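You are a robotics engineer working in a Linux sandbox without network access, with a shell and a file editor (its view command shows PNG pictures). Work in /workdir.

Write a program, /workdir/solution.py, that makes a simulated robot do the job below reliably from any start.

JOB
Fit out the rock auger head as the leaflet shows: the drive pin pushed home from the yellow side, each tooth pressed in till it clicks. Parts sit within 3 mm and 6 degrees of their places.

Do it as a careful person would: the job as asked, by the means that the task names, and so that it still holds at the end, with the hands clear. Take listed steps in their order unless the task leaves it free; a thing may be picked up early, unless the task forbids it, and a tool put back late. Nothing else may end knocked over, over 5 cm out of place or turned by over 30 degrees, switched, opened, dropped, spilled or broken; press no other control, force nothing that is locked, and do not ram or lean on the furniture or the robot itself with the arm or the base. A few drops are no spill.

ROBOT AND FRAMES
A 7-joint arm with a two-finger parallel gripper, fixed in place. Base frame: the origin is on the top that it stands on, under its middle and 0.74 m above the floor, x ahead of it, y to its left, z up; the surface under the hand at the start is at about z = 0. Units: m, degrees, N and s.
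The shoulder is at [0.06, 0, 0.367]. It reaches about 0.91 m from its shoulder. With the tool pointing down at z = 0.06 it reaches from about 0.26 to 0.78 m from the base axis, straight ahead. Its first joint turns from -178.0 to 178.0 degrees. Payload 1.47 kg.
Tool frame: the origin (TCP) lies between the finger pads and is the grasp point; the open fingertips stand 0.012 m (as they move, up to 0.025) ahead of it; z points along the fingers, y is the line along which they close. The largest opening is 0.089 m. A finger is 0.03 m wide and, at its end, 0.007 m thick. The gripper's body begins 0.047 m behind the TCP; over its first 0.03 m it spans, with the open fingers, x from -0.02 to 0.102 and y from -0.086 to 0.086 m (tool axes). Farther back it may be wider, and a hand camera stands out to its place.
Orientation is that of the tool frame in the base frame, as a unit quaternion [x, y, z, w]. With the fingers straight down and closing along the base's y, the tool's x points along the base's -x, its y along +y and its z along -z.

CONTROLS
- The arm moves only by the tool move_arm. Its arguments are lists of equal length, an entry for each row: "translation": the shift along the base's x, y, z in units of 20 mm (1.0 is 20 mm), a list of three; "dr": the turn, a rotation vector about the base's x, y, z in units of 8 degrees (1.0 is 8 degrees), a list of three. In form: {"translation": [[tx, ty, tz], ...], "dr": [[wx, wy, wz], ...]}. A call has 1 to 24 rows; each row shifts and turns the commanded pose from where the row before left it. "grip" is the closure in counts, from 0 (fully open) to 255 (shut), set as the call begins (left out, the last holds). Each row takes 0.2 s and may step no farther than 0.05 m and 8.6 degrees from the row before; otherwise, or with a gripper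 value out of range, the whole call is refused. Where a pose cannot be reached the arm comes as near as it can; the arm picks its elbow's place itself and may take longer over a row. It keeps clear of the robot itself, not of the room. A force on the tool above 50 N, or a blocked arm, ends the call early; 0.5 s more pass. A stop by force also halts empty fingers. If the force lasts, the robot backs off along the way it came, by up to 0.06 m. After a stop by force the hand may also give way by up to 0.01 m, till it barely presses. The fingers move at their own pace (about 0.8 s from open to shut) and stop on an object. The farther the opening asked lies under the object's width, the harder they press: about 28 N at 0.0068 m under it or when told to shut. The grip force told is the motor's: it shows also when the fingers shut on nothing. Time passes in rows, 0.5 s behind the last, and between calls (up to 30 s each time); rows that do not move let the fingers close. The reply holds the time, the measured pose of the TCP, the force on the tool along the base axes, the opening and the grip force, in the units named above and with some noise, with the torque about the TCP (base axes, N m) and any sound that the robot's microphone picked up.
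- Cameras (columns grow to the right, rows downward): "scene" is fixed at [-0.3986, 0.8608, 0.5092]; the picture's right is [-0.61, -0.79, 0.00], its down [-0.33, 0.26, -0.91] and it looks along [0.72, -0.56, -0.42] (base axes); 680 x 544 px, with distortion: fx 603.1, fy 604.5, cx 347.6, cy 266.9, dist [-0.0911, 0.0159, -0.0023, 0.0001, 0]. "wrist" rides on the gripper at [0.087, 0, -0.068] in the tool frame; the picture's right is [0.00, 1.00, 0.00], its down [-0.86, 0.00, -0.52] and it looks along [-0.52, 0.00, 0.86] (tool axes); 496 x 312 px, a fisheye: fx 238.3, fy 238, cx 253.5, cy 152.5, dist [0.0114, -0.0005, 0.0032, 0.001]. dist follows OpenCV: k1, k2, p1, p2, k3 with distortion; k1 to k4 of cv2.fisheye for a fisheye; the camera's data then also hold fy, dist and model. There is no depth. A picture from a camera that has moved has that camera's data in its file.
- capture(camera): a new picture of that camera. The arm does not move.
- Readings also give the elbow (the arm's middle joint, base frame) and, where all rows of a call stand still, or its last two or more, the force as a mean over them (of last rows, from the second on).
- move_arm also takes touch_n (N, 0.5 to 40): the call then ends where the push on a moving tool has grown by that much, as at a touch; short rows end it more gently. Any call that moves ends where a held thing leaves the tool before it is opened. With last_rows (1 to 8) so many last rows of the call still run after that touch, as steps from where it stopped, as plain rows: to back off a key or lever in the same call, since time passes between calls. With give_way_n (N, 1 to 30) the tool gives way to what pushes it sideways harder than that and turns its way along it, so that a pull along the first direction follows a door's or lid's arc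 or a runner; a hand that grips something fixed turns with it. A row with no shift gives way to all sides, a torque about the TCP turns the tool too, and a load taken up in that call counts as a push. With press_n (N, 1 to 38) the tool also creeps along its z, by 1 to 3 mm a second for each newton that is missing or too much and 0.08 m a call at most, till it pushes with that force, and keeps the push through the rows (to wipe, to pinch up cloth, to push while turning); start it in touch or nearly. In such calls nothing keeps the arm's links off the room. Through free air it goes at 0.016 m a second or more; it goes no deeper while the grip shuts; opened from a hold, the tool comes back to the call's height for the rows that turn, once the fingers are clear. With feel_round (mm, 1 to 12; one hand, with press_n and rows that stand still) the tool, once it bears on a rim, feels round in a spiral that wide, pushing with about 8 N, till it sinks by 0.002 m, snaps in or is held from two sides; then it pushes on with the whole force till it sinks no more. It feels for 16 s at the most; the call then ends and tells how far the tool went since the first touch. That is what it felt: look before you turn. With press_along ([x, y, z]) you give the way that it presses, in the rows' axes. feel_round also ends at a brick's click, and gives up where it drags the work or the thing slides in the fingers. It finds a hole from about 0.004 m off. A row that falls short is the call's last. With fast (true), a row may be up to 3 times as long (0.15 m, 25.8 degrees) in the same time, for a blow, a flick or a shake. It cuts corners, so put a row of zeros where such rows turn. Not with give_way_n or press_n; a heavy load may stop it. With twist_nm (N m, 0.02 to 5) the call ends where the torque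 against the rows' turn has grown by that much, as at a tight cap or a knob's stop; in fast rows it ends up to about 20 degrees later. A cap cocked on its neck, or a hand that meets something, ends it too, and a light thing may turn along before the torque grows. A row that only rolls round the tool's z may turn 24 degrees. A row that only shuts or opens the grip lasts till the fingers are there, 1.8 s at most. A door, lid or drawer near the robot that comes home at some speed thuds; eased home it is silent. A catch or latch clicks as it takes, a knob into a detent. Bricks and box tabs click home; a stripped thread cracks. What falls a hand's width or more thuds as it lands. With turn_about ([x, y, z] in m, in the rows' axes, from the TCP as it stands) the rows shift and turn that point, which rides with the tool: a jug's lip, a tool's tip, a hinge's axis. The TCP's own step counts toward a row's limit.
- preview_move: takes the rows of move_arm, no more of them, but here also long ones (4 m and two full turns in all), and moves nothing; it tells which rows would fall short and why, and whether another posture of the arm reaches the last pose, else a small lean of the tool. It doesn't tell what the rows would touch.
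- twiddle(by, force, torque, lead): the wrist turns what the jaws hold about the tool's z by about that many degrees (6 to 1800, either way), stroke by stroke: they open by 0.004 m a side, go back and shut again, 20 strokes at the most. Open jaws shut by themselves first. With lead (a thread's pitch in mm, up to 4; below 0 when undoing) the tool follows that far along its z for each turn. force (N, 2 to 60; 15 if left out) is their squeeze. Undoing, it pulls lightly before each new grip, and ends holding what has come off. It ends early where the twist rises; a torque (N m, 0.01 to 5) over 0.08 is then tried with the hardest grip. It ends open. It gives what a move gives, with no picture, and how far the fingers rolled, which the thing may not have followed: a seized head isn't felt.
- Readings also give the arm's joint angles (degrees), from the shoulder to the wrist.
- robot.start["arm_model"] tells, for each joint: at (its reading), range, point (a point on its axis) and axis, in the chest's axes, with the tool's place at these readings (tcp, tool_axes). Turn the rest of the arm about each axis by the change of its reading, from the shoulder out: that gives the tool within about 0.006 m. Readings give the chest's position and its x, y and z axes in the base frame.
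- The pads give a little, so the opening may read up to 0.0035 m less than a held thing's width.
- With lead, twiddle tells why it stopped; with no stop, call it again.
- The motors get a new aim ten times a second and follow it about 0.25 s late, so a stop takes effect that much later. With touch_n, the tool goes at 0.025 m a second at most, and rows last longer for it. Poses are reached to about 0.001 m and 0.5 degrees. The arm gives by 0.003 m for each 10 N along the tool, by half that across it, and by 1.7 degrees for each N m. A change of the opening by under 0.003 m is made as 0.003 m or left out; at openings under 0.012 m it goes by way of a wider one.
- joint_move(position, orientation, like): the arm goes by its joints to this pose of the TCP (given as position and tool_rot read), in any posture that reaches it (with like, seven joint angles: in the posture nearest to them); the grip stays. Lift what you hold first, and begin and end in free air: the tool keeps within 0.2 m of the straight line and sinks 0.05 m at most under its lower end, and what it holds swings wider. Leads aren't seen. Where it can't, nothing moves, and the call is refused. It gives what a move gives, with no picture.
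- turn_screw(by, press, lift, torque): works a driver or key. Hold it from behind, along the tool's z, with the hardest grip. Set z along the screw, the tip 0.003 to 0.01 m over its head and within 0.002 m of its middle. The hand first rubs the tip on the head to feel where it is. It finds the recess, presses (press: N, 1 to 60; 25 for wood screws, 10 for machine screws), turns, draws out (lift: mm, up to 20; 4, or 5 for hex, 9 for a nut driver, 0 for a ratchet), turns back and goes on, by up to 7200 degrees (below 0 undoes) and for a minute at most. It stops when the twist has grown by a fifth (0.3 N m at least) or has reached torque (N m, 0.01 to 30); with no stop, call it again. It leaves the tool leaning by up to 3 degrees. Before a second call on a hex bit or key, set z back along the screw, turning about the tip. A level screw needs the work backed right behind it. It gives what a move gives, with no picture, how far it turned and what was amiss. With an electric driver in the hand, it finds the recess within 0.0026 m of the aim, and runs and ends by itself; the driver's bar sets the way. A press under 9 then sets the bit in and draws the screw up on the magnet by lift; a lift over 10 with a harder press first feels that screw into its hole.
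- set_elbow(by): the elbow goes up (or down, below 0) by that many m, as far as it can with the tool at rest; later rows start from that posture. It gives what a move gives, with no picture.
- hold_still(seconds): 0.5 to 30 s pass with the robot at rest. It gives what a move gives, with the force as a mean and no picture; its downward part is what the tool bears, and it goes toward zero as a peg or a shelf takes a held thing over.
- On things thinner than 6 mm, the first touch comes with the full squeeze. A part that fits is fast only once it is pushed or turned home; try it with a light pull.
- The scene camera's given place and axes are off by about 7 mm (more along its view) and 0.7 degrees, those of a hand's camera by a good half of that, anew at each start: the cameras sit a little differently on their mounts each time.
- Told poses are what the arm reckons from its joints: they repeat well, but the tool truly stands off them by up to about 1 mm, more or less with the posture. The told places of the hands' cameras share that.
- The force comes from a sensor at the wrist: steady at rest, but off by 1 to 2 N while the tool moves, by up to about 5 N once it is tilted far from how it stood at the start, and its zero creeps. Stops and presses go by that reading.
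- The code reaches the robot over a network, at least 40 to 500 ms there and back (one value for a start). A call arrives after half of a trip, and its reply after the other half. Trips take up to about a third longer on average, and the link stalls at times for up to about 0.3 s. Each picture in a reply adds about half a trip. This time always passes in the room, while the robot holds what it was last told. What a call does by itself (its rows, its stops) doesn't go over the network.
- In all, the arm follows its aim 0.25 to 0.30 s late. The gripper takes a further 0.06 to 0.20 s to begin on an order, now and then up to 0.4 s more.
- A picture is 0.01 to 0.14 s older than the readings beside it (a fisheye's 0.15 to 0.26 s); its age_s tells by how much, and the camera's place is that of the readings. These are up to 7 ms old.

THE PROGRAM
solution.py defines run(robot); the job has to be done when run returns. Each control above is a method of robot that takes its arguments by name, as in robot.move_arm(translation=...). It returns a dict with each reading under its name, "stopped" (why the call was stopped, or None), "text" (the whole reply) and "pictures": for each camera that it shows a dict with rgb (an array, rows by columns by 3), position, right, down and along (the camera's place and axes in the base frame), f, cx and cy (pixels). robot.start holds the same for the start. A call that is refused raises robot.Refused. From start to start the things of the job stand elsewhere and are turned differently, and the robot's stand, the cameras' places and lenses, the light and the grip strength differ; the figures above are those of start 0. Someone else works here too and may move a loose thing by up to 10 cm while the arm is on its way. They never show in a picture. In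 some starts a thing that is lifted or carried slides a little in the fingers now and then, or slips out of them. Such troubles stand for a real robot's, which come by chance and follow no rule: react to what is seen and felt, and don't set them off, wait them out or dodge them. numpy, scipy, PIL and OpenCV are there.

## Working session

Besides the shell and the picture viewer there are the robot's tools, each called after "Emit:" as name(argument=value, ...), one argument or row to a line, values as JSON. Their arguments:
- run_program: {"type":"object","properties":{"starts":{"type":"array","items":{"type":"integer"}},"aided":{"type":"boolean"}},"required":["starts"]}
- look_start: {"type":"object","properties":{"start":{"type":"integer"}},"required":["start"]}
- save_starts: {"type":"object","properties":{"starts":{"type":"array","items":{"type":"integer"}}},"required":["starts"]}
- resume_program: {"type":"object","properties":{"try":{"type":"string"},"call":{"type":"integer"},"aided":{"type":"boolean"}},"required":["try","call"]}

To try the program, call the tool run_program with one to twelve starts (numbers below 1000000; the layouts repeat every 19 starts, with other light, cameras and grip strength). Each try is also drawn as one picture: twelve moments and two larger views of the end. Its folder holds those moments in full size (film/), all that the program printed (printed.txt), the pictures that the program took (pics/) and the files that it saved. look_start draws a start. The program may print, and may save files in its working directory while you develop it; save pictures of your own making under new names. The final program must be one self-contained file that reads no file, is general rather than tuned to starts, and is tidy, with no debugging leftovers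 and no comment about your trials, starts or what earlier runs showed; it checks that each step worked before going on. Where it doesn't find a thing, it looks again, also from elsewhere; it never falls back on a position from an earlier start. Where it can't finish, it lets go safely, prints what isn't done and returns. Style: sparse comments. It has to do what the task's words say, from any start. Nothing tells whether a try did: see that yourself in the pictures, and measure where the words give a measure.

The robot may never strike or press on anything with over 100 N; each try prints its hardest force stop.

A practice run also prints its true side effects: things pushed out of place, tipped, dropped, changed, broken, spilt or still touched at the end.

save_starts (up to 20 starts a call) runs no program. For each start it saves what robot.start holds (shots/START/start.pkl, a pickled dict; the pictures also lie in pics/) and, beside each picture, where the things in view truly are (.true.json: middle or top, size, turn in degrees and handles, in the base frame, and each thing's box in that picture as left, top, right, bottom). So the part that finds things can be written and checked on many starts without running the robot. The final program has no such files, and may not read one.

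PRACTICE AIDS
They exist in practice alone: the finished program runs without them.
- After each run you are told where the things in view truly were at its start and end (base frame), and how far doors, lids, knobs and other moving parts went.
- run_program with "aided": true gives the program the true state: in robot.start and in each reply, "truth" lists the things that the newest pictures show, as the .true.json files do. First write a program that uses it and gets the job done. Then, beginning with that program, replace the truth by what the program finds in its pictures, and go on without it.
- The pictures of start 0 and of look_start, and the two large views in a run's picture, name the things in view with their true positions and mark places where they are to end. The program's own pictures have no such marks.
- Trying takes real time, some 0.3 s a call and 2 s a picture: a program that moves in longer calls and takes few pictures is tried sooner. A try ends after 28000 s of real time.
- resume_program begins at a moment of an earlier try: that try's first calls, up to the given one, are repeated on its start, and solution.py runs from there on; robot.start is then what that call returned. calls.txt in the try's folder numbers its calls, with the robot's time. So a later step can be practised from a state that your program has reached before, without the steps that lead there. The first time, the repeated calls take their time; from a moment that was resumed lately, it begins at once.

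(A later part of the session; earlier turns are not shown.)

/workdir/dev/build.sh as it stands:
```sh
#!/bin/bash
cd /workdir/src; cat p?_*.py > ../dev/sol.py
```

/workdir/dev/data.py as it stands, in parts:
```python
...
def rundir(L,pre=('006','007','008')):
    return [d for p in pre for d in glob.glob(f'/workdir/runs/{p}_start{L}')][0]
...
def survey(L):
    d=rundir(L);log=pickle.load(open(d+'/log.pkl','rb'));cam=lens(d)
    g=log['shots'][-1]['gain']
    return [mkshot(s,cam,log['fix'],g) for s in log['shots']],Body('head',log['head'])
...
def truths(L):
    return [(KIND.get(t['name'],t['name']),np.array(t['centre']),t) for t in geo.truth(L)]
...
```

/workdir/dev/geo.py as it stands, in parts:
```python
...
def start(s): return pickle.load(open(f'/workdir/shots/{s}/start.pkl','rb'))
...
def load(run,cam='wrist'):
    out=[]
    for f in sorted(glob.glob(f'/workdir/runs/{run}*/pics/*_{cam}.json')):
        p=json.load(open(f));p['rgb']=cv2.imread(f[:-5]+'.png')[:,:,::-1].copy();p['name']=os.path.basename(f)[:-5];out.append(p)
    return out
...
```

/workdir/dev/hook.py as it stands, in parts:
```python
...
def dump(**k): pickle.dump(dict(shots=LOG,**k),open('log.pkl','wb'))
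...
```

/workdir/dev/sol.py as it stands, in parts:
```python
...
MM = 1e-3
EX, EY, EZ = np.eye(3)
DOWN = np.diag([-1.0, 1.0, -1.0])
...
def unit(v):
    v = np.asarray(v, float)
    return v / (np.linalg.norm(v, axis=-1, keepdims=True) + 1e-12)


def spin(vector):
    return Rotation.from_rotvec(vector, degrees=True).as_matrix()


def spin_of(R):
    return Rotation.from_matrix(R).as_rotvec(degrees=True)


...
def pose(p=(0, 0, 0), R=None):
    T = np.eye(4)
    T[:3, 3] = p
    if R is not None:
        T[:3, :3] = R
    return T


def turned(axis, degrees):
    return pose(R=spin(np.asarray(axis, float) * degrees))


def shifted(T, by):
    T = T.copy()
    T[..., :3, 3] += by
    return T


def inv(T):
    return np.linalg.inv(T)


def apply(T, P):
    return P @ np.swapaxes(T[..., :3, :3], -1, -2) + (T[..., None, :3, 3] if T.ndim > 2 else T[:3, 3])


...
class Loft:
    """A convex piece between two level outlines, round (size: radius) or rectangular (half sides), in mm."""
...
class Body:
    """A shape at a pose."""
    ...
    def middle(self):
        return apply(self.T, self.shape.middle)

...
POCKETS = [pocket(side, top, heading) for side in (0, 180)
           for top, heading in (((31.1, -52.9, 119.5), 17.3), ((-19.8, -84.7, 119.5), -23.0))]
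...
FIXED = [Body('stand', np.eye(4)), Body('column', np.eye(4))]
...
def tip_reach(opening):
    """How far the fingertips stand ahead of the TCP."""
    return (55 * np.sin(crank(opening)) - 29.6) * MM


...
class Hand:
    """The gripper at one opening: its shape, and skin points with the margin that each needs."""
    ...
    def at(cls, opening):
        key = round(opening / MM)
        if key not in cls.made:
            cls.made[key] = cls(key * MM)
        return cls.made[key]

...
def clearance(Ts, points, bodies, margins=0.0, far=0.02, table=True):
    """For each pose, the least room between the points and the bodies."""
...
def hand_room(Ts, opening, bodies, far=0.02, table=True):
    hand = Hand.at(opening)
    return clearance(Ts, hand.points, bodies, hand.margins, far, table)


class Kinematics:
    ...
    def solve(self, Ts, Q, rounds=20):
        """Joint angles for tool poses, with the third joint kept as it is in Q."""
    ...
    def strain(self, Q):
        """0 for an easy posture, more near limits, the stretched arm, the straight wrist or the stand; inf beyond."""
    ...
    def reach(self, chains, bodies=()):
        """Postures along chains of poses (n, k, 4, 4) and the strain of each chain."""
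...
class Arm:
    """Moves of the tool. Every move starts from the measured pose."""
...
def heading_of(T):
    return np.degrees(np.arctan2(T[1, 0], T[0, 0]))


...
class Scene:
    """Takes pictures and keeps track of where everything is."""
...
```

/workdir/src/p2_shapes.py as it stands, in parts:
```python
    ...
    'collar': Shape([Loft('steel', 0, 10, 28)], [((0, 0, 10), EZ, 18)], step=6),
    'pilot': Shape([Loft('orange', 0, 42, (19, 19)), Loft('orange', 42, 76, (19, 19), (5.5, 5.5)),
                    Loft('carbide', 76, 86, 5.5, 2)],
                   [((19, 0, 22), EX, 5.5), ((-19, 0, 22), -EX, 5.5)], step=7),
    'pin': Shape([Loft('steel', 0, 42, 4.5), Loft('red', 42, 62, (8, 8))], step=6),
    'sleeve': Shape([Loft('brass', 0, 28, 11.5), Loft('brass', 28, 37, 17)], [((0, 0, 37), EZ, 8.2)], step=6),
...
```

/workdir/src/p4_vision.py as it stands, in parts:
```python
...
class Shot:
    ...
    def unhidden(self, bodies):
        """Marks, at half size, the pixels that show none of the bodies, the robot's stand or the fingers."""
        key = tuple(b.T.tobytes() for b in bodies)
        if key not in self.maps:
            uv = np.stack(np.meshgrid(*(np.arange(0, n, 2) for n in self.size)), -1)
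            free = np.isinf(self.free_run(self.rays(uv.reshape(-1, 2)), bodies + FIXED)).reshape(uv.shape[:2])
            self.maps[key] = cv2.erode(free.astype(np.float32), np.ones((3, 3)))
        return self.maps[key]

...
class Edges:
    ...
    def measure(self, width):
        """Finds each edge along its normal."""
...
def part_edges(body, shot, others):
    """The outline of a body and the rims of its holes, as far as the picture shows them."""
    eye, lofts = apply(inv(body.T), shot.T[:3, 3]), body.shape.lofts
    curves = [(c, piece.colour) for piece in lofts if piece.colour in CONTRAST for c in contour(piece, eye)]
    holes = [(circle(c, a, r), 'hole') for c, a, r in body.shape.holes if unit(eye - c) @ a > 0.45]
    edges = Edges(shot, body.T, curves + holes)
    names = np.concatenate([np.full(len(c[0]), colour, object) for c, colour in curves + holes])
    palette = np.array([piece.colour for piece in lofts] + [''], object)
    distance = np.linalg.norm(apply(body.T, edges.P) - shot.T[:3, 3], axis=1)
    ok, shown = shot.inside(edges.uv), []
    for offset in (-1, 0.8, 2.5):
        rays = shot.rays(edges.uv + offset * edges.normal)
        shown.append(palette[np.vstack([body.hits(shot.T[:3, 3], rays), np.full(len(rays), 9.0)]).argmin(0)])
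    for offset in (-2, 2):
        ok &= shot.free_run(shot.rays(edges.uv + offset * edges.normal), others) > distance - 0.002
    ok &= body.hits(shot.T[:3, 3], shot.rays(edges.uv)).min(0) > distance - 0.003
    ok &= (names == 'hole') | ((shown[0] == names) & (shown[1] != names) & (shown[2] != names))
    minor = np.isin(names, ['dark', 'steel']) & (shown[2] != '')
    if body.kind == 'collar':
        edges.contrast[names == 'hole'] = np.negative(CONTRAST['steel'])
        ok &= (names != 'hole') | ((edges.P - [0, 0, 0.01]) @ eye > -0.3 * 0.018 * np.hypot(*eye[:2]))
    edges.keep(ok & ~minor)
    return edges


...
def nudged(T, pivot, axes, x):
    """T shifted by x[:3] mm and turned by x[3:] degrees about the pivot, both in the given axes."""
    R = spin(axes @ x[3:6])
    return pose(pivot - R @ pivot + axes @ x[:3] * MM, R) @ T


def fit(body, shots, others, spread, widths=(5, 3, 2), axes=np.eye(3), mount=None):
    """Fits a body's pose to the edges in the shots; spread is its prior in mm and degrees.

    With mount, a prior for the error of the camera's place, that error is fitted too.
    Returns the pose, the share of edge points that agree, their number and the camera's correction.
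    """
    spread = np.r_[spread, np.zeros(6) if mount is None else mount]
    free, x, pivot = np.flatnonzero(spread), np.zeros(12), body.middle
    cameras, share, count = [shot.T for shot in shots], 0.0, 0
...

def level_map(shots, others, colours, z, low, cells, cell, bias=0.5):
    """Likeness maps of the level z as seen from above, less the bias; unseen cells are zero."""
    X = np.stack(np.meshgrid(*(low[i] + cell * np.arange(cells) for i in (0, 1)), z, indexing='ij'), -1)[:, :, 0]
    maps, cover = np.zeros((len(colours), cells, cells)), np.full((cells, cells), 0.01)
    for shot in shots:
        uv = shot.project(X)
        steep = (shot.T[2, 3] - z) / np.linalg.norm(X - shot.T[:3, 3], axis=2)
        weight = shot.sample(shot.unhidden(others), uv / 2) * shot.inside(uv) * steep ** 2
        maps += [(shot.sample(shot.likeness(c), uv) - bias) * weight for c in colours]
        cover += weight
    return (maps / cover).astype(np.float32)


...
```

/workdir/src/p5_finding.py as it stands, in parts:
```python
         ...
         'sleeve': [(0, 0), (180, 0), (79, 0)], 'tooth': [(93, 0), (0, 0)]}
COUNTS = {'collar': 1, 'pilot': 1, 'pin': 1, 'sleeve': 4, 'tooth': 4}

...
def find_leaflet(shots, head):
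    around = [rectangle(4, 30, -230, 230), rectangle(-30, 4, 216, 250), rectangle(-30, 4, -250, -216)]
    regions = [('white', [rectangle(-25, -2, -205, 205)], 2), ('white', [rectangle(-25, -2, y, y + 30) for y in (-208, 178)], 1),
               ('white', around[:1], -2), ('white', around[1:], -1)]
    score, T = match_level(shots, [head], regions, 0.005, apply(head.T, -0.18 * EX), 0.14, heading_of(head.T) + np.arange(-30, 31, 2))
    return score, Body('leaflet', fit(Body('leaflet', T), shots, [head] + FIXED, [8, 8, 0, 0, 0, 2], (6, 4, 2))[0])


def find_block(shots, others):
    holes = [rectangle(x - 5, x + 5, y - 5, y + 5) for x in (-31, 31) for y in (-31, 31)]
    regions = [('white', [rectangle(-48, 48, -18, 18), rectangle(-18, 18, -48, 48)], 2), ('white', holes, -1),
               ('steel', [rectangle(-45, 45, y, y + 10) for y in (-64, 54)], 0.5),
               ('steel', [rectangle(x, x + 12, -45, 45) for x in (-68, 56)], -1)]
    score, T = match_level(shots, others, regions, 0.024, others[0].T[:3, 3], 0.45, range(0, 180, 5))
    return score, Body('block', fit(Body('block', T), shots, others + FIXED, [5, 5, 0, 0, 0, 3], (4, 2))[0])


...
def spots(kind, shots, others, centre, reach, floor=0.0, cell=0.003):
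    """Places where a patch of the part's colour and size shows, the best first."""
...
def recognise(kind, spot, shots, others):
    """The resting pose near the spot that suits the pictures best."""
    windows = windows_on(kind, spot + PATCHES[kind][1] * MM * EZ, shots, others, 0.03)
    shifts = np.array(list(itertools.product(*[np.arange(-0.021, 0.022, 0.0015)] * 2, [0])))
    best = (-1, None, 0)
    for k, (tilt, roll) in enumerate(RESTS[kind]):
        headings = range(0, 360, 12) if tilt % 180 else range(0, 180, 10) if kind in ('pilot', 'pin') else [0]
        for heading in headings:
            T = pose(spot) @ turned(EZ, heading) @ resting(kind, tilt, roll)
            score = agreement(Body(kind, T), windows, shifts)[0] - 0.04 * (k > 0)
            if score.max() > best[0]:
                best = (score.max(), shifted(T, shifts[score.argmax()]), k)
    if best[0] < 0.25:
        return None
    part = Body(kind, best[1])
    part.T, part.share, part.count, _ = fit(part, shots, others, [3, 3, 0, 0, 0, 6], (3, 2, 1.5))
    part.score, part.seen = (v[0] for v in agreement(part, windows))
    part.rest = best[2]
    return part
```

View /workdir/tmp/a.png

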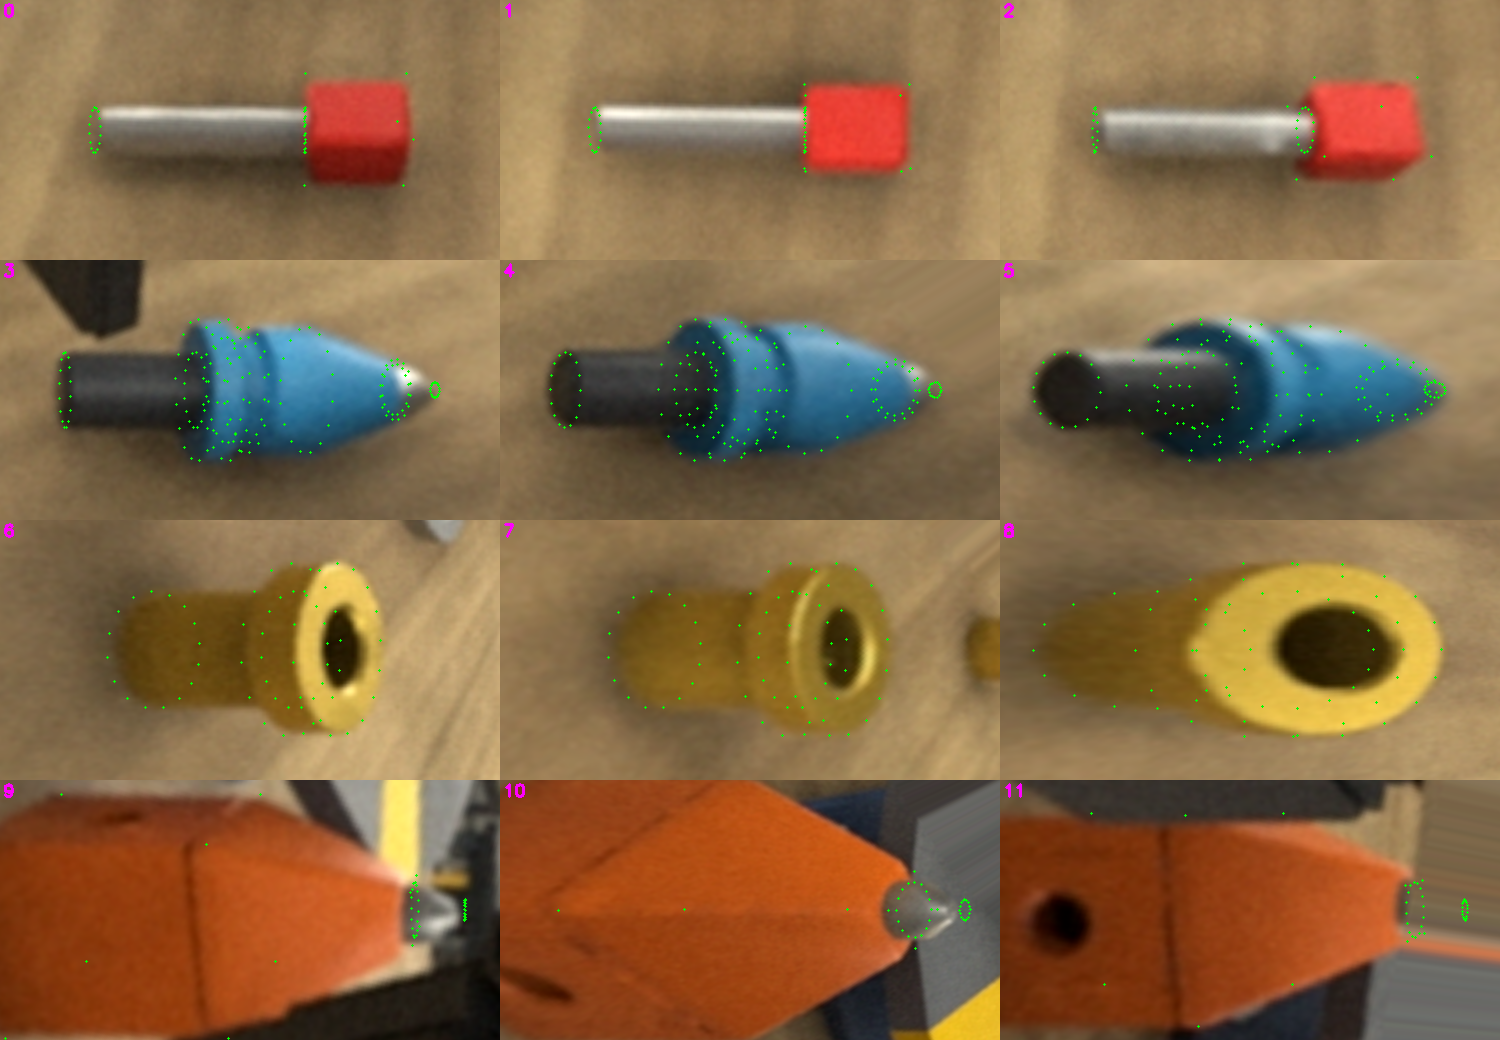

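```bash
cd /workdir/dev; cat > t_err.py <<'E'
from data import *
P=pickle.load(open(sys.argv[1] if len(sys.argv)>1 else 'parts.pkl','rb'))
for L in range(19):
    log=pickle.load(open(rundir(L)+'/log.pkl','rb'));tr=truths(L);H=log['head'][:2,3]
    X=[];E=[]
    for k,T in P[L]:
        m=Body(k,T).middle;e=min([m-t[1] for t in tr if t[0]==k]+[np.ones(3)],key=np.linalg.norm)
        if np.linalg.norm(e)<.01: X.append(m[:2]-H);E.append(e[:2]*1e3)
    X=np.array(X);E=np.array(E)
    A=np.vstack([np.c_[np.ones(len(X)),0*X[:,0],X[:,0],-X[:,1]],np.c_[0*X[:,0],np.ones(len(X)),X[:,1],X[:,0]]]);b=np.r_[E[:,0],E[:,1]]
    c=np.linalg.lstsq(A,b,rcond=None)[0]
    print(L,'shift',c[:2],'scale ppt %.1f rot %.1f'%tuple(c[2:]),'res %.2f'%np.std(A@c-b),'fix',log['fix'][:3,3]*1e3,spin_of(log['fix'][:3,:3]),'head',H*1e3,'%.2f'%heading_of(log['head']))
E
python t_err.py
```

```text
0 shift [-0.69  1.18] scale ppt -0.3 rot 2.4 res 0.64 fix [-1.71 -4.11 -5.64] [-0.18  0.13  0.16] head [359.11 400.89] 179.97
1 shift [ 1.15 -0.55] scale ppt -0.6 rot -4.1 res 0.41 fix [-4.16 -0.29 -3.39] [-0.13  0.44 -0.05] head [ 400.74 -360.52] 89.52
2 shift [-0.77  0.58] scale ppt -1.9 rot -2.2 res 0.56 fix [-0.67  0.77  4.12] [-0.04 -0.05  0.41] head [399.12 360.65] -90.25
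3 shift [0.83 0.05] scale ppt -0.5 rot 3.0 res 0.44 fix [-0.38  0.77 -0.56] [-0.43  0.01  0.16] head [573.64  63.79] 134.98
4 shift [-0.58 -0.38] scale ppt -1.4 rot 2.1 res 0.52 fix [ 0.28 -0.3  -3.74] [-0.42  0.11 -0.03] head [309.04 349.83] 179.96
5 shift [-0.31 -0.16] scale ppt -1.3 rot -2.5 res 0.47 fix [ 1.47 -0.52 -3.11] [-0.2   0.41 -0.18] head [399.66 239.5 ] 89.75
6 shift [ 1.22 -1.01] scale ppt -0.3 rot -0.8 res 0.55 fix [2.61 0.3  5.84] [-0.07  0.15 -0.12] head [467.86  27.61] 134.90
7 shift [-0.53 -0.22] scale ppt 0.3 rot 1.5 res 0.58 fix [-2.22 -2.93  6.28] [0.18 0.38 0.14] head [ 399.5  -309.86] 89.88
8 shift [-0.91 -0.86] scale ppt -1.3 rot 9.2 res 0.50 fix [-0.02 -1.3   4.26] [-0.07  0.63  0.1 ] head [536.78  98.65] 135.44
9 shift [0.52 0.04] scale ppt -1.3 rot -0.6 res 0.47 fix [-2.26  3.1   2.21] [-0.38  0.64 -0.2 ] head [360.66 350.49] 179.87
10 shift [ 0.35 -0.12] scale ppt 0.5 rot -1.1 res 0.84 fix [ 4.11 -0.42  2.51] [-0.12  0.53 -0.04] head [ 396.63 -169.77] -135.21
11 shift [-1.26 -0.17] scale ppt -1.1 rot 1.9 res 0.45 fix [ 2.21 -1.99  0.69] [-0.52  0.48 -0.23] head [ 499.46 -140.46] -90.14
12 shift [ 0.1  -0.68] scale ppt -1.0 rot 8.2 res 0.77 fix [-1.3   0.5  -6.09] [ 0.25 -0.01 -0.51] head [ 452.73 -113.82] 45.36
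13 shift [ 0.33 -0.29] scale ppt 0.3 rot 2.5 res 0.78 fix [ 0.6  -2.59 11.55] [-0.68  0.23  0.21] head [240.77 537.32] -44.95
14 shift [-0.16 -0.91] scale ppt -0.3 rot -1.2 res 0.53 fix [-0.73 -4.08  2.39] [0.   0.33 0.19] head [309.43 449.26] 179.79
15 shift [0.34 0.49] scale ppt -0.9 rot 1.6 res 0.49 fix [-0.88 -0.22 -4.3 ] [ 0.17 -0.06 -0.23] head [537.9  170.02] 134.95
16 shift [-0.1  -0.58] scale ppt -1.1 rot 2.2 res 0.39 fix [-6.95  1.   -8.44] [ 0.18 -0.06  0.04] head [449.92 189.01] 89.98
17 shift [ 1.32 -0.65] scale ppt -1.1 rot 0.0 res 0.48 fix [-1.41  4.74 -2.04] [-0.12  0.19  0.04] head [451.01 309.52] -90.17
18 shift [ 1.68 -0.65] scale ppt -2.3 rot 1.8 res 0.55 fix [ 2.97  0.7  -1.85] [0.14 0.09 0.15] head [311.25 499.37] 179.96
```

```bash
cd /workdir/src; python - <<'E'
p='p4_vision.py';s=open(p).read()
a=s.index("def fit(");b=s.index("def level_map")
s=s[:a]+'''def fit(bodies, spreads, shots, others, widths, axes=np.eye(3), mount=(0,) * 6):
    """Moves the bodies onto the edges in the shots; a spread is a prior in mm and degrees.

    Each body is told the share and count of its edge points that agree. With mount, a prior
    for the error of the camera's place, that error is fitted too and returned.
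    """
    spread = np.array(list(spreads) + [mount], float)
    x, free = np.zeros(spread.shape), spread.ravel() > 0
    starts, cameras = [(b.T, b.middle) for b in bodies], [shot.T for shot in shots]

    def misses(k, edges, camera, x):
        return edges.misses(nudged(*starts[k], axes, x[k]), camera @ pose(x[-1, :3] * MM, spin(x[-1, 3:])))

    for body in bodies:
        body.share, body.count = 0.0, 0
    for width in widths:
        sets = [(k, (head_edges if b.kind == 'head' else part_edges)(b, shot, others + bodies[:k] + bodies[k + 1:]), camera)
                for k, b in enumerate(bodies) for shot, camera in zip(shots, cameras)]
        sets = [s for s in sets if len(s[1].P) > 3]
        if not sets:
            break
        r, J = [], []
        for k, edges, camera in sets:
            edges.measure(width)
            r.append(misses(k, edges, camera, x))
            J.append(np.zeros((len(edges.P), x.size)))
            for i in np.r_[6 * k:6 * k + 6, x.size - 6:x.size]:
                if free[i]:
                    J[-1][:, i] = (misses(k, edges, camera, x + 1e-2 * np.eye(x.size)[i].reshape(x.shape)) - r[-1]) / 1e-2
        r, J, weight = np.concatenate(r), np.vstack(J)[:, free], np.concatenate([s[1].weight for s in sets])
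        step, prior = np.zeros(free.sum()), 1 / spread.ravel()[free] ** 2
        for scale in np.geomspace(width, max(0.2 * width, 0.5), 8):
            w = weight / (1 + ((r + J @ step) / scale) ** 2) ** 1.5
            step = -np.linalg.solve(J.T @ (J * w[:, None]) + np.diag(prior), J.T @ (w * r) + prior * x.ravel()[free])
        x.ravel()[free] += step
        good, owner = (np.abs(r + J @ step) < 1) & (weight > 0.2), np.concatenate([np.full(len(s[1].P), s[0]) for s in sets])
        for k, body in enumerate(bodies):
            body.T, body.count = nudged(*starts[k], axes, x[k]), int(good[owner == k].sum())
            body.share = body.count / max((owner == k).sum(), 1)
        for shot, camera in zip(shots, cameras):
            shot.T = camera @ pose(x[-1, :3] * MM, spin(x[-1, 3:]))
    return pose(x[-1, :3] * MM, spin(x[-1, 3:]))


'''+s[b:]
s=s.replace('''        if key not in self.maps:
            uv = np.stack''','''        if key not in self.maps:
            uv = np.stack''')
s=s.replace('''    eye, lofts = apply(inv(body.T), shot.T[:3, 3]), body.shape.lofts
''','''    eye, lofts = apply(inv(body.T), shot.T[:3, 3]), body.shape.lofts
''')
open(p,'w').write(s)
p='p5_finding.py';s=open(p).read()
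s=s.replace('''    return score, Body('leaflet', fit(Body('leaflet', T), shots, [head] + FIXED, [8, 8, 0, 0, 0, 2], (6, 4, 2))[0])''','''    leaflet = Body('leaflet', T)
    fit([leaflet], [(8, 8, 0, 0, 0, 2)], shots, [head] + FIXED, (6, 4, 2))
    return score, leaflet''')
s=s.replace('''    return score, Body('block', fit(Body('block', T), shots, others + FIXED, [5, 5, 0, 0, 0, 3], (4, 2))[0])''','''    block = Body('block', T)
    fit([block], [(5, 5, 0, 0, 0, 3)], shots, others + FIXED, (4, 2))
    return score, block''')
s=s.replace("    part.T, part.share, part.count, _ = fit(part, shots, others, [3, 3, 0, 0, 0, 6], (3, 2, 1.5))","    fit([part], [ON_TOP], [w.shot for w in windows], others, (3, 2, 1.5))")
s=s.replace("COUNTS = {","ON_TOP = (3, 3, 0, 0, 0, 6)\nCOUNTS = {")
open(p,'w').write(s)
p='p2_shapes.py';s=open(p).read()
s=s.replace("Loft('orange', 0, 42, (19, 19)), Loft('orange', 42, 76, (19, 19), (5.5, 5.5)),\n                    Loft('carbide', 76, 86, 5.5, 2)","Loft('orange', 0, 41, (18.8, 18.8)), Loft('orange', 41, 75, (18.8, 18.8), (6.3, 6.3)),\n                    Loft('carbide', 75, 86, 5.8, 1.5)")
s=s.replace("Loft('steel', 0, 42, 4.5), Loft('red', 42, 62, (8, 8))","Loft('steel', 0.5, 42, 4.5), Loft('red', 42.2, 61.8, (7.7, 7.7))")
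open(p,'w').write(s)
E
cd ../dev; ./build.sh; cat > t_ba.py <<'E'
from data import *
import time
F=pickle.load(open('fix.pkl','rb'));out={};fx={}
for L in range(19):
    sh,h=survey(L);t=time.time();log=pickle.load(open(rundir(L)+'/log.pkl','rb'))
    lf,bl=Body('leaflet',F[L][0]),Body('block',F[L][1]);others=[h,lf,bl]
    parts=[]
    for kind in COUNTS:
        c=[recognise(kind,s,sh,others+FIXED) for s in spots(kind,sh,others,h.T[:3,3],0.55)]
        parts+=sorted([p for p in c if p],key=lambda p:-p.score*p.share)[:COUNTS[kind]]
    t1=time.time()
    f=fit([h,bl]+parts,[(3,3,0,0,0,1)]*2+[ON_TOP]*len(parts),sh,[lf]+FIXED,(3,2,1.5),mount=(3,3,3,.4,.4,.4))
    f=log['fix']@f;fx[L]=(f,h.T,bl.T,lf.T)
    print(L,'%.0f %.0f'%(t1-t,time.time()-t1),f[:3,3]*1e3,spin_of(f[:3,:3]),h.T[:2,3]*1e3,'%.2f'%heading_of(h.T),'%.2f'%h.share,' '.join('%.2f'%(p.share*p.score) for p in parts),flush=True)
    out[L]=[(p.kind,p.T) for p in parts]
pickle.dump(out,open('parts.pkl','wb'));pickle.dump(fx,open('fx.pkl','wb'))
E
python t_ba.py; python t_err.py | cut -c1-70
```

```text
0 9 1 [-1.51 -3.88 -6.12] [-0.15  0.07  0.22] [359.09 400.91] 179.88 0.92 0.66 0.82 0.53 0.87 0.88 0.89 0.74 0.72 0.70 0.67 0.66
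1 8 1 [-4.51 -0.57 -3.5 ] [-0.24  0.56 -0.29] [ 400.85 -360.44] 89.80 0.93 0.65 0.81 0.54 0.89 0.87 0.88 0.85 0.69 0.70 0.70 0.68
2 10 1 [-0.77  1.26  4.19] [0.06 0.01 0.32] [399.1  360.62] -90.13 0.93 0.66 0.75 0.53 0.93 0.88 0.85 0.83 0.68 0.62 0.64 0.64
3 7 1 [-0.3   0.89 -0.75] [-0.42 -0.01  0.19] [573.6   63.81] 134.94 0.96 0.64 0.86 0.54 0.92 0.92 0.90 0.84 0.78 0.73 0.73 0.67
4 8 1 [ 0.43  0.02 -3.87] [-0.34  0.05  0.08] [309.03 349.84] 179.83 0.94 0.59 0.73 0.51 0.91 0.89 0.89 0.86 0.72 0.70 0.64 0.63
5 9 1 [ 1.66 -0.18 -3.32] [-0.13  0.38 -0.25] [399.64 239.53] 89.81 0.94 0.71 0.75 0.50 0.91 0.91 0.89 0.84 0.75 0.75 0.71 0.71
6 8 1 [2.99 0.68 5.4 ] [ 0.01  0.06 -0.16] [467.79  27.62] 134.91 0.95 0.56 0.88 0.50 0.88 0.89 0.84 0.84 0.75 0.76 0.67 0.61
7 9 1 [-2.16 -2.72  5.91] [0.2  0.37 0.24] [ 399.51 -309.92] 89.78 0.92 0.63 0.84 0.47 0.90 0.89 0.88 0.82 0.74 0.72 0.65 0.61
8 9 1 [ 0.75 -1.31  3.92] [-0.11  0.37  0.5 ] [536.76  98.53] 134.97 0.94 0.72 0.87 0.50 0.90 0.90 0.88 0.89 0.75 0.72 0.69 0.67
9 8 1 [-1.84  3.27  2.06] [-0.36  0.53 -0.21] [360.64 350.42] 179.84 0.94 0.72 0.88 0.52 0.90 0.89 0.89 0.83 0.78 0.72 0.71 0.64
10 9 1 [ 4.4  -0.36  2.19] [-0.13  0.46  0.  ] [ 396.67 -169.72] -135.28 0.91 0.56 0.81 0.47 0.84 0.82 0.80 0.78 0.74 0.69 0.70 0.59
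11 9 1 [ 2.36 -1.73  0.48] [-0.46  0.44 -0.16] [ 499.42 -140.45] -90.22 0.95 0.67 0.73 0.59 0.87 0.78 0.79 0.67 0.72 0.71 0.71 0.67
12 8 1 [-0.45  0.49 -6.13] [ 0.22 -0.24 -0.32] [ 452.7  -113.88] 45.09 0.93 0.71 0.85 0.52 0.87 0.84 0.77 0.70 0.70 0.68 0.66 0.64
13 9 1 [ 1.03 -2.4  11.5 ] [-0.64  0.11  0.3 ] [240.74 537.31] -45.07 0.94 0.52 0.90 0.50 0.89 0.88 0.87 0.88 0.77 0.72 0.70 0.69
14 9 1 [-0.56 -3.89  2.14] [0.03 0.31 0.04] [309.37 449.25] 179.94 0.92 0.71 0.85 0.61 0.90 0.88 0.87 0.78 0.74 0.71 0.71 0.67
15 8 1 [-0.66 -0.04 -4.53] [ 0.2  -0.12 -0.2 ] [537.89 170.09] 134.91 0.94 0.66 0.85 0.44 0.91 0.91 0.91 0.81 0.74 0.75 0.75 0.72
16 9 1 [-6.74  1.06 -8.44] [ 0.18 -0.12  0.14] [449.91 189.01] 89.87 0.94 0.63 0.88 0.48 0.90 0.86 0.86 0.87 0.77 0.69 0.68 0.70
17 8 1 [-1.02  4.85 -2.35] [-0.11  0.1  -0.  ] [450.97 309.56] -90.17 0.94 0.64 0.88 0.45 0.89 0.82 0.75 0.73 0.75 0.73 0.65 0.63
18 9 1 [ 3.21  0.99 -2.13] [0.17 0.02 0.22] [311.25 499.3 ] 179.85 0.93 0.54 0.83 0.54 0.92 0.90 0.90 0.91 0.78 0.75 0.73 0.64
0 shift [-0.85  1.13] scale ppt 1.1 rot 1.1 res 0.54 fix [-1.71 -4.11 
1 shift [ 1.15 -0.3 ] scale ppt -0.5 rot -0.4 res 0.36 fix [-4.16 -0.2
2 shift [-0.87  0.77] scale ppt -2.1 rot -0.3 res 0.54 fix [-0.67  0.7
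3 shift [0.8  0.09] scale ppt -0.0 rot 2.4 res 0.44 fix [-0.38  0.77 -
4 shift [-0.82 -0.45] scale ppt -1.0 rot 0.4 res 0.59 fix [ 0.28 -0.3 
5 shift [-0.39 -0.02] scale ppt -0.7 rot -1.7 res 0.48 fix [ 1.47 -0.5
6 shift [ 1.06 -0.94] scale ppt -0.0 rot -0.7 res 0.52 fix [2.61 0.3  
7 shift [-0.55 -0.16] scale ppt 1.4 rot 0.0 res 0.52 fix [-2.22 -2.93 
8 shift [-1.36 -1.15] scale ppt 0.8 rot 0.2 res 0.66 fix [-0.02 -1.3  
9 shift [ 0.38 -0.22] scale ppt -0.9 rot -1.5 res 0.49 fix [-2.26  3.1
10 shift [ 0.48 -0.17] scale ppt 1.1 rot -1.9 res 0.78 fix [ 4.11 -0.4
11 shift [-1.29 -0.24] scale ppt -0.4 rot 0.7 res 0.48 fix [ 2.21 -1.9
12 shift [-0.2  -0.99] scale ppt -1.8 rot 4.5 res 0.52 fix [-1.3   0.5
13 shift [ 0.05 -0.45] scale ppt -0.1 rot 1.1 res 0.61 fix [ 0.6  -2.5
14 shift [-0.26 -1.02] scale ppt 0.0 rot 0.7 res 0.53 fix [-0.73 -4.08
15 shift [0.25 0.6 ] scale ppt -0.1 rot 0.8 res 0.48 fix [-0.88 -0.22 
16 shift [-0.18 -0.64] scale ppt -1.2 rot 0.6 res 0.36 fix [-6.95  1. 
17 shift [ 1.19 -0.49] scale ppt -0.9 rot 0.2 res 0.46 fix [-1.41  4.7
18 shift [ 1.63 -0.78] scale ppt -1.3 rot 0.2 res 0.61 fix [ 2.97  0.7
```

```bash
cd /workdir/src; cat > p7_plan.py <<'E'
# ---------------------------------------------------------------- choosing grips

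WIDTHS = {'collar': 0.056, 'pilot': 0.038, 'pin': 0.016, 'sleeve': 0.034, 'tooth': 0.025}
DEPTHS = {'collar': 0.05, 'pilot': 0.04, 'pin': 0.042, 'sleeve': 0.028, 'tooth': 0.026}
SEATS = {'collar': [pose(0.09 * EZ)], 'pilot': [pose(0.1 * EZ)], 'pin': [pose([-0.023, 0, 0.122]) @ turned(EY, 90)],
         'sleeve': [T @ pose(-0.028 * EZ) for T in POCKETS], 'tooth': [T @ pose(-0.017 * EZ) for T in POCKETS]}
# The hand's lean from the part's axis, where the leading corner of the fingertips lies (across and along, mm), and a cost.
GRIPS = {
    'collar': [(0, 15, 1.8, 0), (12, 9, 1.8, 0.6), (24, 6, 1.6, 1.2)],
    'pilot': [(0, 15, 21, 0), (15, 15, 18, 0.2), (30, 12, 15, 0.4), (45, 8, 12, 0.7), (60, 0, 10, 1), (90, -14, 11, 1.5)],
    'pin': [(90, -5, 44, 0.2), (78, 0.8, 44, 0), (66, 6.5, 43.5, 0.8), (0, 15, 48, 2), (135, 12, 42, 2)],
    'sleeve': [(0, 15, 29, 0), (15, 10, 28.5, 0.3), (30, 7, 28.8, 0.7), (45, 4, 28.8, 1.2), (60, 1, 28.8, 1.5),
               (90, -10, 29, 2), (135, -6, 20, 2)],
    'tooth': [(0, 15, 33.5, 0), (35, 13.5, 28.5, 0.3), (45, 10.5, 29, 0), (60, 4.5, 33, 0.2), (75, -2.5, 33.5, 0.6),
              (90, -10, 33.5, 1), (75, 2.5, 33.5, 1.2), (90, -4.5, 33.5, 1.5), (120, -1, 33.5, 2)],
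}
HOVER = 0.014


def grips(kind):
    """Tool poses in the part's frame, each with its cost and the rolls round the part's axis that suit it."""
    for lean, across, along, cost in GRIPS[kind]:
        T = pose([across * MM, 0, along * MM]) @ turned(EY, lean) @ pose([-0.015, 0, tip_reach(WIDTHS[kind])], DOWN)
        for flip in (0, 180)[:1 + (lean > 0)]:
            for rolls in {'pilot': [(0, 180), (90, 270)], 'pin': [range(0, 360, 90)]}.get(kind, [range(0, 360, 10)]):
                yield np.array([turned(EZ, roll) @ T @ turned(EZ, flip) for roll in rolls]), cost


def along(T, way, step=0.008):
    """Poses from T through the shifts of a way."""
    stops = np.vstack([np.zeros(3), way])
    shifts = np.vstack([np.linspace(a, b, int(np.linalg.norm(b - a) / step) + 2)[1:] for a, b in zip(stops, stops[1:])])
    return shifted(np.tile(T, (len(shifts), 1, 1)), shifts)


class Stop:
    """One end of a carry: the tool's pose T and the grip G there, the opening, and the ways out when empty and when loaded."""

    def __init__(self, G, T, q, cost):
        self.G, self.T, self.q, self.cost = G, T, q, cost
        self.opening = self.empty = self.loaded = None


class Planner:
    def __init__(self, arm, scene):
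        self.arm, self.scene = arm, scene

    def candidates(self, kind, T, rolls, bodies, back):
        """The rolls of a grip on a part at T that the arm reaches, the easiest first."""
        Ts = T @ rolls
        ok = (Ts[:, 2, 2] < 0.1) & (apply(Ts, Hand.at(WIDTHS[kind]).corners)[..., 2].min(1) > 0.0012)
        Ts, rolls = Ts[ok], rolls[ok]
        if not len(Ts):
            return []
        Q, cost = self.arm.kin.reach(np.stack([Ts, shifted(Ts, back)], 1), bodies)
        cost += (np.arccos(-Ts[:, 2, 2].clip(-1, 1)) / 1.1) ** 2
        return [Stop(rolls[i], Ts[i], Q[i, 0], cost[i]) for i in np.argsort(cost) if np.isfinite(cost[i])]

    def on_table(self, part, stop, bodies):
        """Finds the opening and the ways in and out for a grip on a resting part; returns what they cost."""
        T, width, head = stop.T, WIDTHS[part.kind], self.scene.head.T[:3, 3]
        bodies = bodies + FIXED
        gaps = [(gap, hand_room(T[None], width + gap, bodies, 0.012, False)[0]) for gap in (0.018, 0.012, 0.008)]
        gap, room = max(gaps, key=lambda g: min(g[0] / 2, g[1] - 0.001))
        if room < 0.0015 or hand_room(T[None], width + gap, [part])[0] < 0.001:
            return np.inf
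        stop.opening = width + gap
        back, aside = -T[:3, 2], unit((T[:3, 3] - head) * [1, 1, 0])
        outward = unit((T[:3, 3] - [0.05, 0.04, 0]) * [1, 1, 0])
        ways = [[0.08 * unit(back + EZ)], [0.08 * back], [0.08 * EZ], [0.03 * back, 0.03 * back + 0.06 * EZ]]
        ways += [[0.005 * EZ, 0.008 * EZ + d * v, 0.08 * EZ + d * v] for v in (aside, outward) for d in (0.02, 0.04)]
        ways += [[0.08 * unit(back + 0.5 * v)] for v in (aside, outward)] + [[0.06 * back - 0.02 * outward], [0.06 * EZ]]
        load = apply(inv(stop.G), part.shape.points)
        floor = clearance(T[None], load, bodies, far=0.012, table=False)[0]
        best = {}
        for n, way in enumerate(ways):
            Ts = along(T, way)
            Q, ok = self.arm.kin.solve(Ts[-1:], stop.q[None])
            if not ok[0] or np.isinf(self.arm.kin.strain(Q)[0]):
                continue
            free = hand_room(Ts, stop.opening, bodies, 0.012, False).min()
            rooms = {'empty': free if hand_room(Ts, stop.opening, [part], table=False).min() > 0.001 else 0,
                     'loaded': min(free, clearance(Ts, load, bodies, far=0.012, table=False).min() + max(0, 0.005 - floor))}
            for name, value in rooms.items():
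                if value > max(0.001, best.get(name, 0) + 0.001):
                    best[name] = value
                    setattr(stop, name, way)
            if len(best) == 2 and min(best.values()) > min(room, 0.006) - 0.001:
                break
        if len(best) < 2:
            return np.inf
        return 2 * (1 - min(room, gap / 2, 0.007, *best.values()) / 0.007) ** 2

    def in_seat(self, part, stop, bodies):
        """The same for a part in its seat."""
        T, width, axis = stop.T, WIDTHS[part.kind], part.axis
        bodies = bodies + FIXED
        stop.opening, stop.loaded = width + 0.009, [(DEPTHS[part.kind] + HOVER) * axis]
        if min(hand_room(T[None], w, bodies)[0] for w in (width, stop.opening)) < 0.0003:
            return np.inf
        room = hand_room(along(shifted(T, 0.005 * axis), stop.loaded), stop.opening, bodies, 0.012).min()
        for way in ([0.06 * unit(axis - T[:3, 2])], [-0.06 * T[:3, 2]], [0.06 * axis], [0.01 * axis, 0.01 * axis + 0.05 * EZ]):
            Ts = along(T, way)
            Q, ok = self.arm.kin.solve(Ts[-1:], stop.q[None])
            if room > 0.002 and ok[0] and np.isfinite(self.arm.kin.strain(Q)[0]):
                if hand_room(Ts, stop.opening, bodies + [part]).min() > 0.002:
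                    stop.empty = way
                    return 2 * (1 - min(room, 0.006) / 0.006) ** 2
        return np.inf

    def best_stop(self, part, rolls, bodies, seated=False, limit=np.inf):
        back = (DEPTHS[part.kind] + HOVER) * part.axis if seated else 0.04 * EZ
        best = None
        for stop in self.candidates(part.kind, part.T, rolls, bodies, back):
            if stop.cost >= limit:
                break
            stop.cost += (self.in_seat if seated else self.on_table)(part, stop, bodies)
            if stop.cost < limit:
                best, limit = stop, stop.cost - 0.05
        return best
E
cd ../dev; ./build.sh; cat > t_plan.py <<'E'
from data import *
import time,types
P=pickle.load(open('parts.pkl','rb'));FX=pickle.load(open('fx.pkl','rb'))
def world(L):
    f,H,B,Lf=FX[L];st=geo.start(L)
    rb=types.SimpleNamespace(start=st);arm=Arm(rb);sc=Scene(rb,arm)
    sc.head,sc.block,sc.leaflet=Body('head',H),Body('block',B),Body('leaflet',Lf)
    sc.loose=[Body(k,T) for k,T in P[L]];return arm,sc,Planner(arm,sc)
if __name__=='__main__':
  for L in [int(a) for a in sys.argv[1:]] or range(19):
    arm,sc,pl=world(L);t=time.time();print('L',L)
    for kind in COUNTS:
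        G=list(grips(kind));names=[('%d%s'%(g[0],'ts'[f]))+(str(r) if kind=='pilot' else '') for g in GRIPS[kind] for f in range(1+(g[0]>0)) for r in range(1+(kind=='pilot'))]
        def row(stops): return ' '.join('%s:%.1f'%(n,s.cost+c) for n,s,(_,c) in zip(names,stops,G) if s)
        parts=[p for p in sc.loose if p.kind==kind]
        for p in parts:
            print('  pick',kind,p.middle[:2],row([pl.best_stop(p,r,sc.bodies(p)) for r,c in G]))
        for p in parts: sc.loose.remove(p)
        new=[Body(kind,sc.head.T@S) for S in SEATS[kind]]
        for b in new:
            print('  seat',kind,row([pl.best_stop(b,r,sc.bodies()+[o for o in new if o is not b],True) for r,c in G]))
        sc.fitted+=new
    print('%.0fs'%(time.time()-t),flush=True)
E
python t_plan.py 0
```

```text
L 0
  pick collar [0.15 0.41] 0t:0.2 12t:0.7 12s:0.6 24t:1.4 24s:1.3
  seat collar 0t:0.0 12t:0.6 12s:0.6 24t:1.3 24s:1.3
  pick pilot [0.24 0.46] 30t0:1.3 30t1:1.9 30s0:1.0 30s1:1.9 45t0:1.6 45t1:2.1 45s1:1.8 60t1:3.2
  seat pilot 0t0:0.0 0t1:0.0 15t0:0.3 15t1:0.4 15s0:0.3 15s1:0.3 30t0:0.6 30t1:0.8 30s0:0.6 30s1:0.6 45t0:1.2 45t1:1.2 45s0:1.2 45s1:1.2 60t0:2.0 60t1:2.3 60s0:1.9
  pick pin [0.18 0.29] 90t:1.7 90s:1.7 78t:1.9 78s:1.9
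  seat pin 90t:0.2 90s:0.2 78t:0.0 78s:0.0 66t:0.9 66s:0.9 0t:4.0
  pick sleeve [0.23 0.68] 0t:0.0 15t:0.4 15s:0.4 30t:0.9 30s:0.9 45t:1.7 45s:1.7 60t:2.4
  pick sleeve [0.34 0.68] 15t:0.4 15s:0.4 30t:0.9 30s:0.9 45t:1.7 45s:1.7 60t:2.4
  pick sleeve [0.43 0.62] 0t:1.0 15t:0.4 15s:0.4 30t:0.9 30s:0.9 45t:1.7 45s:1.7 60t:2.4
  pick sleeve [0.16 0.56] 0t:0.0 15t:0.4 15s:0.4 30t:0.9 30s:0.9 45t:1.7 45s:1.7 60t:2.4
  seat sleeve 0t:0.2 15t:0.4 15s:0.4 30t:0.7 30s:0.8 45t:1.6 45s:1.4 60t:2.1 60s:1.9
  seat sleeve 0t:0.1 15t:0.3 15s:0.3 30t:0.7 30s:0.7 45t:1.3 45s:1.3 60t:1.9 60s:1.9 90t:3.2 90s:4.0
  seat sleeve 0t:0.1 15t:0.4 15s:0.3 30t:0.7 30s:0.7 45t:1.5 45s:1.5 60t:2.1 60s:2.1 90t:3.7 90s:3.5
  seat sleeve 0t:0.1 15t:0.3 15s:0.3 30t:0.7 30s:0.7 45t:1.3 45s:1.3 60t:1.9 60s:1.9 90t:3.7 90s:3.2
  pick tooth [0.45 0.27] 35s:1.7 45s:0.9 60t:0.5 60s:0.5 75t:0.9 75s:0.9 90t:1.3 90s:2.0 75t:1.3 75s:1.3 90t:1.5 90s:1.5
  pick tooth [0.38 0.24] 120t:2.5 120s:2.2
  pick tooth [0.2  0.19] 120t:2.3 120s:2.2
  pick tooth [0.34 0.07] 35s:2.3 45s:1.2 60t:0.5 60s:0.8 75t:1.0 75s:1.3 75t:1.3 75s:1.6 90t:2.1 90s:2.8 120t:3.1 120s:2.3
  seat tooth 0t:0.2 35t:0.4 35s:0.3 45t:0.2 45s:0.1 60t:0.8 60s:0.6 75t:2.6 75s:2.3 75t:3.2 75s:2.9
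  seat tooth 0t:0.1 35t:0.3 35s:0.3 45t:0.1 45s:0.1 60t:0.6 60s:0.6 75t:1.3 75s:1.3 90t:2.2 90s:2.2 75t:1.9 75s:1.9 90t:2.7 90s:2.7
  seat tooth 0t:0.1 35t:0.3 35s:0.3 45t:0.2 45s:0.2 60t:0.6 60s:0.6 75t:1.8 75s:1.8 90t:2.9 90s:2.9 75t:2.2 75s:2.4 90t:3.4 90s:3.4
  seat tooth 0t:0.1 35t:0.3 35s:0.3 45t:0.1 45s:0.1 60t:0.6 60s:0.6 75t:1.3 75s:1.3 90t:2.3 90s:2.2 75t:1.9 75s:1.9 90t:2.8 90s:2.7
11s
```

```bash
cd /workdir/dev; cat > t_plan2.py <<'E'
from t_plan import *
for L in [int(a) for a in sys.argv[1:]] or range(19):
    arm,sc,pl=world(L);t=time.time();out=[]
    for kind in COUNTS:
        G=list(grips(kind));names=[('%d%s'%(g[0],'ts'[f]))+(str(r) if kind=='pilot' else '') for g in GRIPS[kind] for f in range(1+(g[0]>0)) for r in range(1+(kind=='pilot'))]
        gc=np.array([c for r,c in G]);cost=lambda st:np.array([s.cost if s else np.inf for s in st])
        parts=[p for p in sc.loose if p.kind==kind]
        A=np.array([cost([pl.best_stop(p,r,sc.bodies(p)) for r,c in G]) for p in parts])
        for p in parts: sc.loose.remove(p)
        new=[Body(kind,sc.head.T@S) for S in SEATS[kind]]
        B=np.array([cost([pl.best_stop(b,r,sc.bodies()+[o for o in new if o is not b],True) for r,c in G]) for b in new])
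        C=A[:,None]+B[None]+gc
        txt=[]
        for i,p in enumerate(parts):
            c=C[i].min(1);j=np.unravel_index(C[i].argmin(),C[i].shape)[1]
            if np.isfinite(c.min()): txt.append('%s:%.1f'%(names[j],c.min())+('' if len(c)==1 else '/%.1f'%c.max()))
            else: txt.append('**%s(%.3f,%.3f r%.3f)'%('MOVE'+names[(A[i]+gc).argmin()] if np.isfinite(A[i].min()) else 'NONE',*p.middle[:2],np.linalg.norm(p.middle[:2]-sc.head.T[:2,3])))
        out.append(kind[:3]+' '+' '.join(txt));sc.fitted+=new
    print(L,' | '.join(out),flush=True)
E
export OMP_NUM_THREADS=1 OPENBLAS_NUM_THREADS=1; (python t_plan2.py 0 1 2 3 4 5 6 7 8 9 > /tmp/a.txt &  python t_plan2.py 10 11 12 13 14 15 16 17 18 > /tmp/b.txt; wait); cat /tmp/a.txt /tmp/b.txt
```

```text
0 col 0t:0.2 | pil 30s0:1.2 | pin 90t:1.7 | sle 0t:0.1/0.2 15t:0.4/0.4 15t:0.4/0.4 0t:0.1/0.2 | too 60t:0.9/0.9 **MOVE120s(0.379,0.244 r0.158) **MOVE120s(0.201,0.193 r0.261) 60t:0.9/1.1
1 col 0t:0.0 | pil 0t1:0.3 | pin 78t:0.6 | sle 0t:0.1/0.4 15t:0.4/0.4 15s:0.4/0.4 0t:0.3/0.5 | too **MOVE120t(0.548,-0.366 r0.147) 60t:0.9/1.2 45s:1.5/1.6 **MOVE120s(0.206,-0.124 r0.306)
2 col 0t:0.2 | pil 0t0:0.0 | pin **NONE(0.542,0.286 r0.161) | sle 0t:0.2/0.4 15s:0.5/0.5 15s:0.4/0.4 15t:1.0/1.0 | too 75t:1.4/2.2 60s:0.9/0.9 45s:0.9/0.9 90s:2.7/inf
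3 col 0t:0.0 | pil 0t1:0.3 | pin 90s:2.0 | sle 0t:0.1/0.2 30s:0.9/1.0 0t:0.1/0.2 0t:0.3/0.4 | too 60t:0.8/1.0 75t:1.5/1.6 60t:0.8/1.0 60t:1.4/1.6
4 col 0t:0.0 | pil 15s1:0.8 | pin 78t:0.3 | sle 0t:0.3/0.4 0t:0.1/0.3 0t:0.1/0.3 15t:0.6/0.6 | too 75t:1.4/2.1 **NONE(0.223,0.125 r0.241) 60t:0.9/1.1 **MOVE120t(0.247,-0.024 r0.379)
5 col 0t:0.1 | pil 15s1:0.7 | pin 78t:0.1 | sle 0t:0.1/0.4 0t:0.3/0.4 15t:0.4/0.4 15s:0.4/0.4 | too 60t:0.9/1.0 90s:2.9/inf 90s:2.2/3.3 60t:0.8/1.6
6 col 0t:0.3 | pil 15s1:0.4 | pin 66t:2.2 | sle 0t:0.2/0.4 15t:0.4/0.4 15s:0.4/0.4 0t:0.1/0.4 | too 75s:2.1/2.3 60t:0.8/1.1 60s:2.5/2.6 75s:2.4/2.7
7 col 0t:0.0 | pil 0t1:0.1 | pin 78s:0.9 | sle 0t:0.2/0.4 0t:0.1/0.4 0t:0.2/0.4 0t:0.1/0.4 | too **MOVE120s(0.257,-0.345 r0.147) 60s:1.7/1.8 60t:1.7/1.9 60t:0.8/1.1
8 col 0t:0.0 | pil 0t1:0.1 | pin 78s:0.4 | sle 0t:0.1/0.2 0t:0.1/0.2 15t:0.4/0.4 0t:0.1/0.2 | too 60t:0.8/1.0 75t:2.6/3.6 **MOVE120t(0.363,0.045 r0.182) **NONE(0.397,0.014 r0.163)
9 col 0t:0.2 | pil 0t0:0.0 | pin 78t:0.5 | sle 0t:0.1/0.3 0t:0.1/0.3 0t:0.1/0.3 0t:0.1/0.3 | too **MOVE120t(0.220,0.358 r0.141) 60t:0.8/1.0 75t:2.6/3.6 **MOVE120s(0.217,0.020 r0.360)
10 col 0t:0.9 | pil **NONE(0.244,-0.094 r0.170) | pin 78t:0.1 | sle 15s:0.4/0.4 15s:0.4/0.5 0t:0.5/0.6 30s:1.1/1.1 | too 60t:0.9/1.3 **MOVE120s(0.471,-0.298 r0.148) 75s:2.7/2.7 **MOVE120t(0.726,-0.405 r0.405)
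11 col 0t:0.7 | pil 30s1:1.3 | pin 78t:0.1 | sle 0t:0.3/0.3 0t:0.1/0.1 0t:0.3/0.3 0t:0.2/0.2 | too 45s:1.1/1.1 75t:2.1/2.2 45s:0.7/0.7 60s:1.0/1.0
12 col 0t:0.0 | pil 15t1:1.1 | pin 78t:0.1 | sle 15s:0.4/0.4 0t:0.1/0.4 15t:0.4/0.4 0t:0.1/0.4 | too **MOVE120s(0.370,0.029 r0.165) 60t:0.8/0.8 75s:1.8/2.0 60t:1.3/1.9
13 col 0t:0.4 | pil **NONE(0.279,0.759 r0.225) | pin **NONE(0.449,0.497 r0.212) | sle 15s:0.4/0.4 15s:0.4/0.4 15s:0.4/0.4 15t:1.9/1.9 | too 75s:2.7/3.8 **NONE(0.361,0.632 r0.153) 45s:0.7/0.7 45s:0.7/0.7
14 col 0t:0.0 | pil 0t1:0.1 | pin 78s:0.8 | sle 15t:0.4/0.4 15t:0.4/0.4 15s:1.2/1.2 0t:0.3/0.3 | too **MOVE120t(0.359,0.307 r0.151) 60t:0.8/0.9 45s:1.1/1.1 60t:0.8/0.9
15 col 0t:0.0 | pil 15s1:0.4 | pin 78t:0.3 | sle 0t:0.1/0.1 0t:0.1/0.1 0t:0.1/0.1 0t:0.3/0.3 | too 60t:0.8/0.9 60s:1.0/1.0 60t:1.0/1.0 60t:0.9/0.9
16 col 0t:0.3 | pil 0t1:0.0 | pin 78t:0.1 | sle 0t:0.1/0.4 15s:0.9/1.0 0t:0.1/0.4 15t:0.4/0.4 | too 90s:3.0/inf 60t:0.8/1.3 35s:1.9/1.9 45s:1.9/1.9
17 col 0t:0.2 | pil 0t0:0.0 | pin 78t:0.1 | sle 0t:0.4/0.4 30s:0.9/1.0 15t:0.4/0.4 15s:0.4/0.5 | too 75t:2.0/2.4 75s:2.0/2.1 **NONE(0.818,0.278 r0.368) 45s:1.0/1.0
18 col 12t:0.9 | pil 15t0:0.7 | pin 78s:0.2 | sle 0t:0.1/0.1 0t:0.1/0.1 0t:0.6/0.6 30t:0.9/1.0 | too 75s:1.4/2.8 75s:1.4/2.8 60t:1.0/1.1 60t:0.8/0.9
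```

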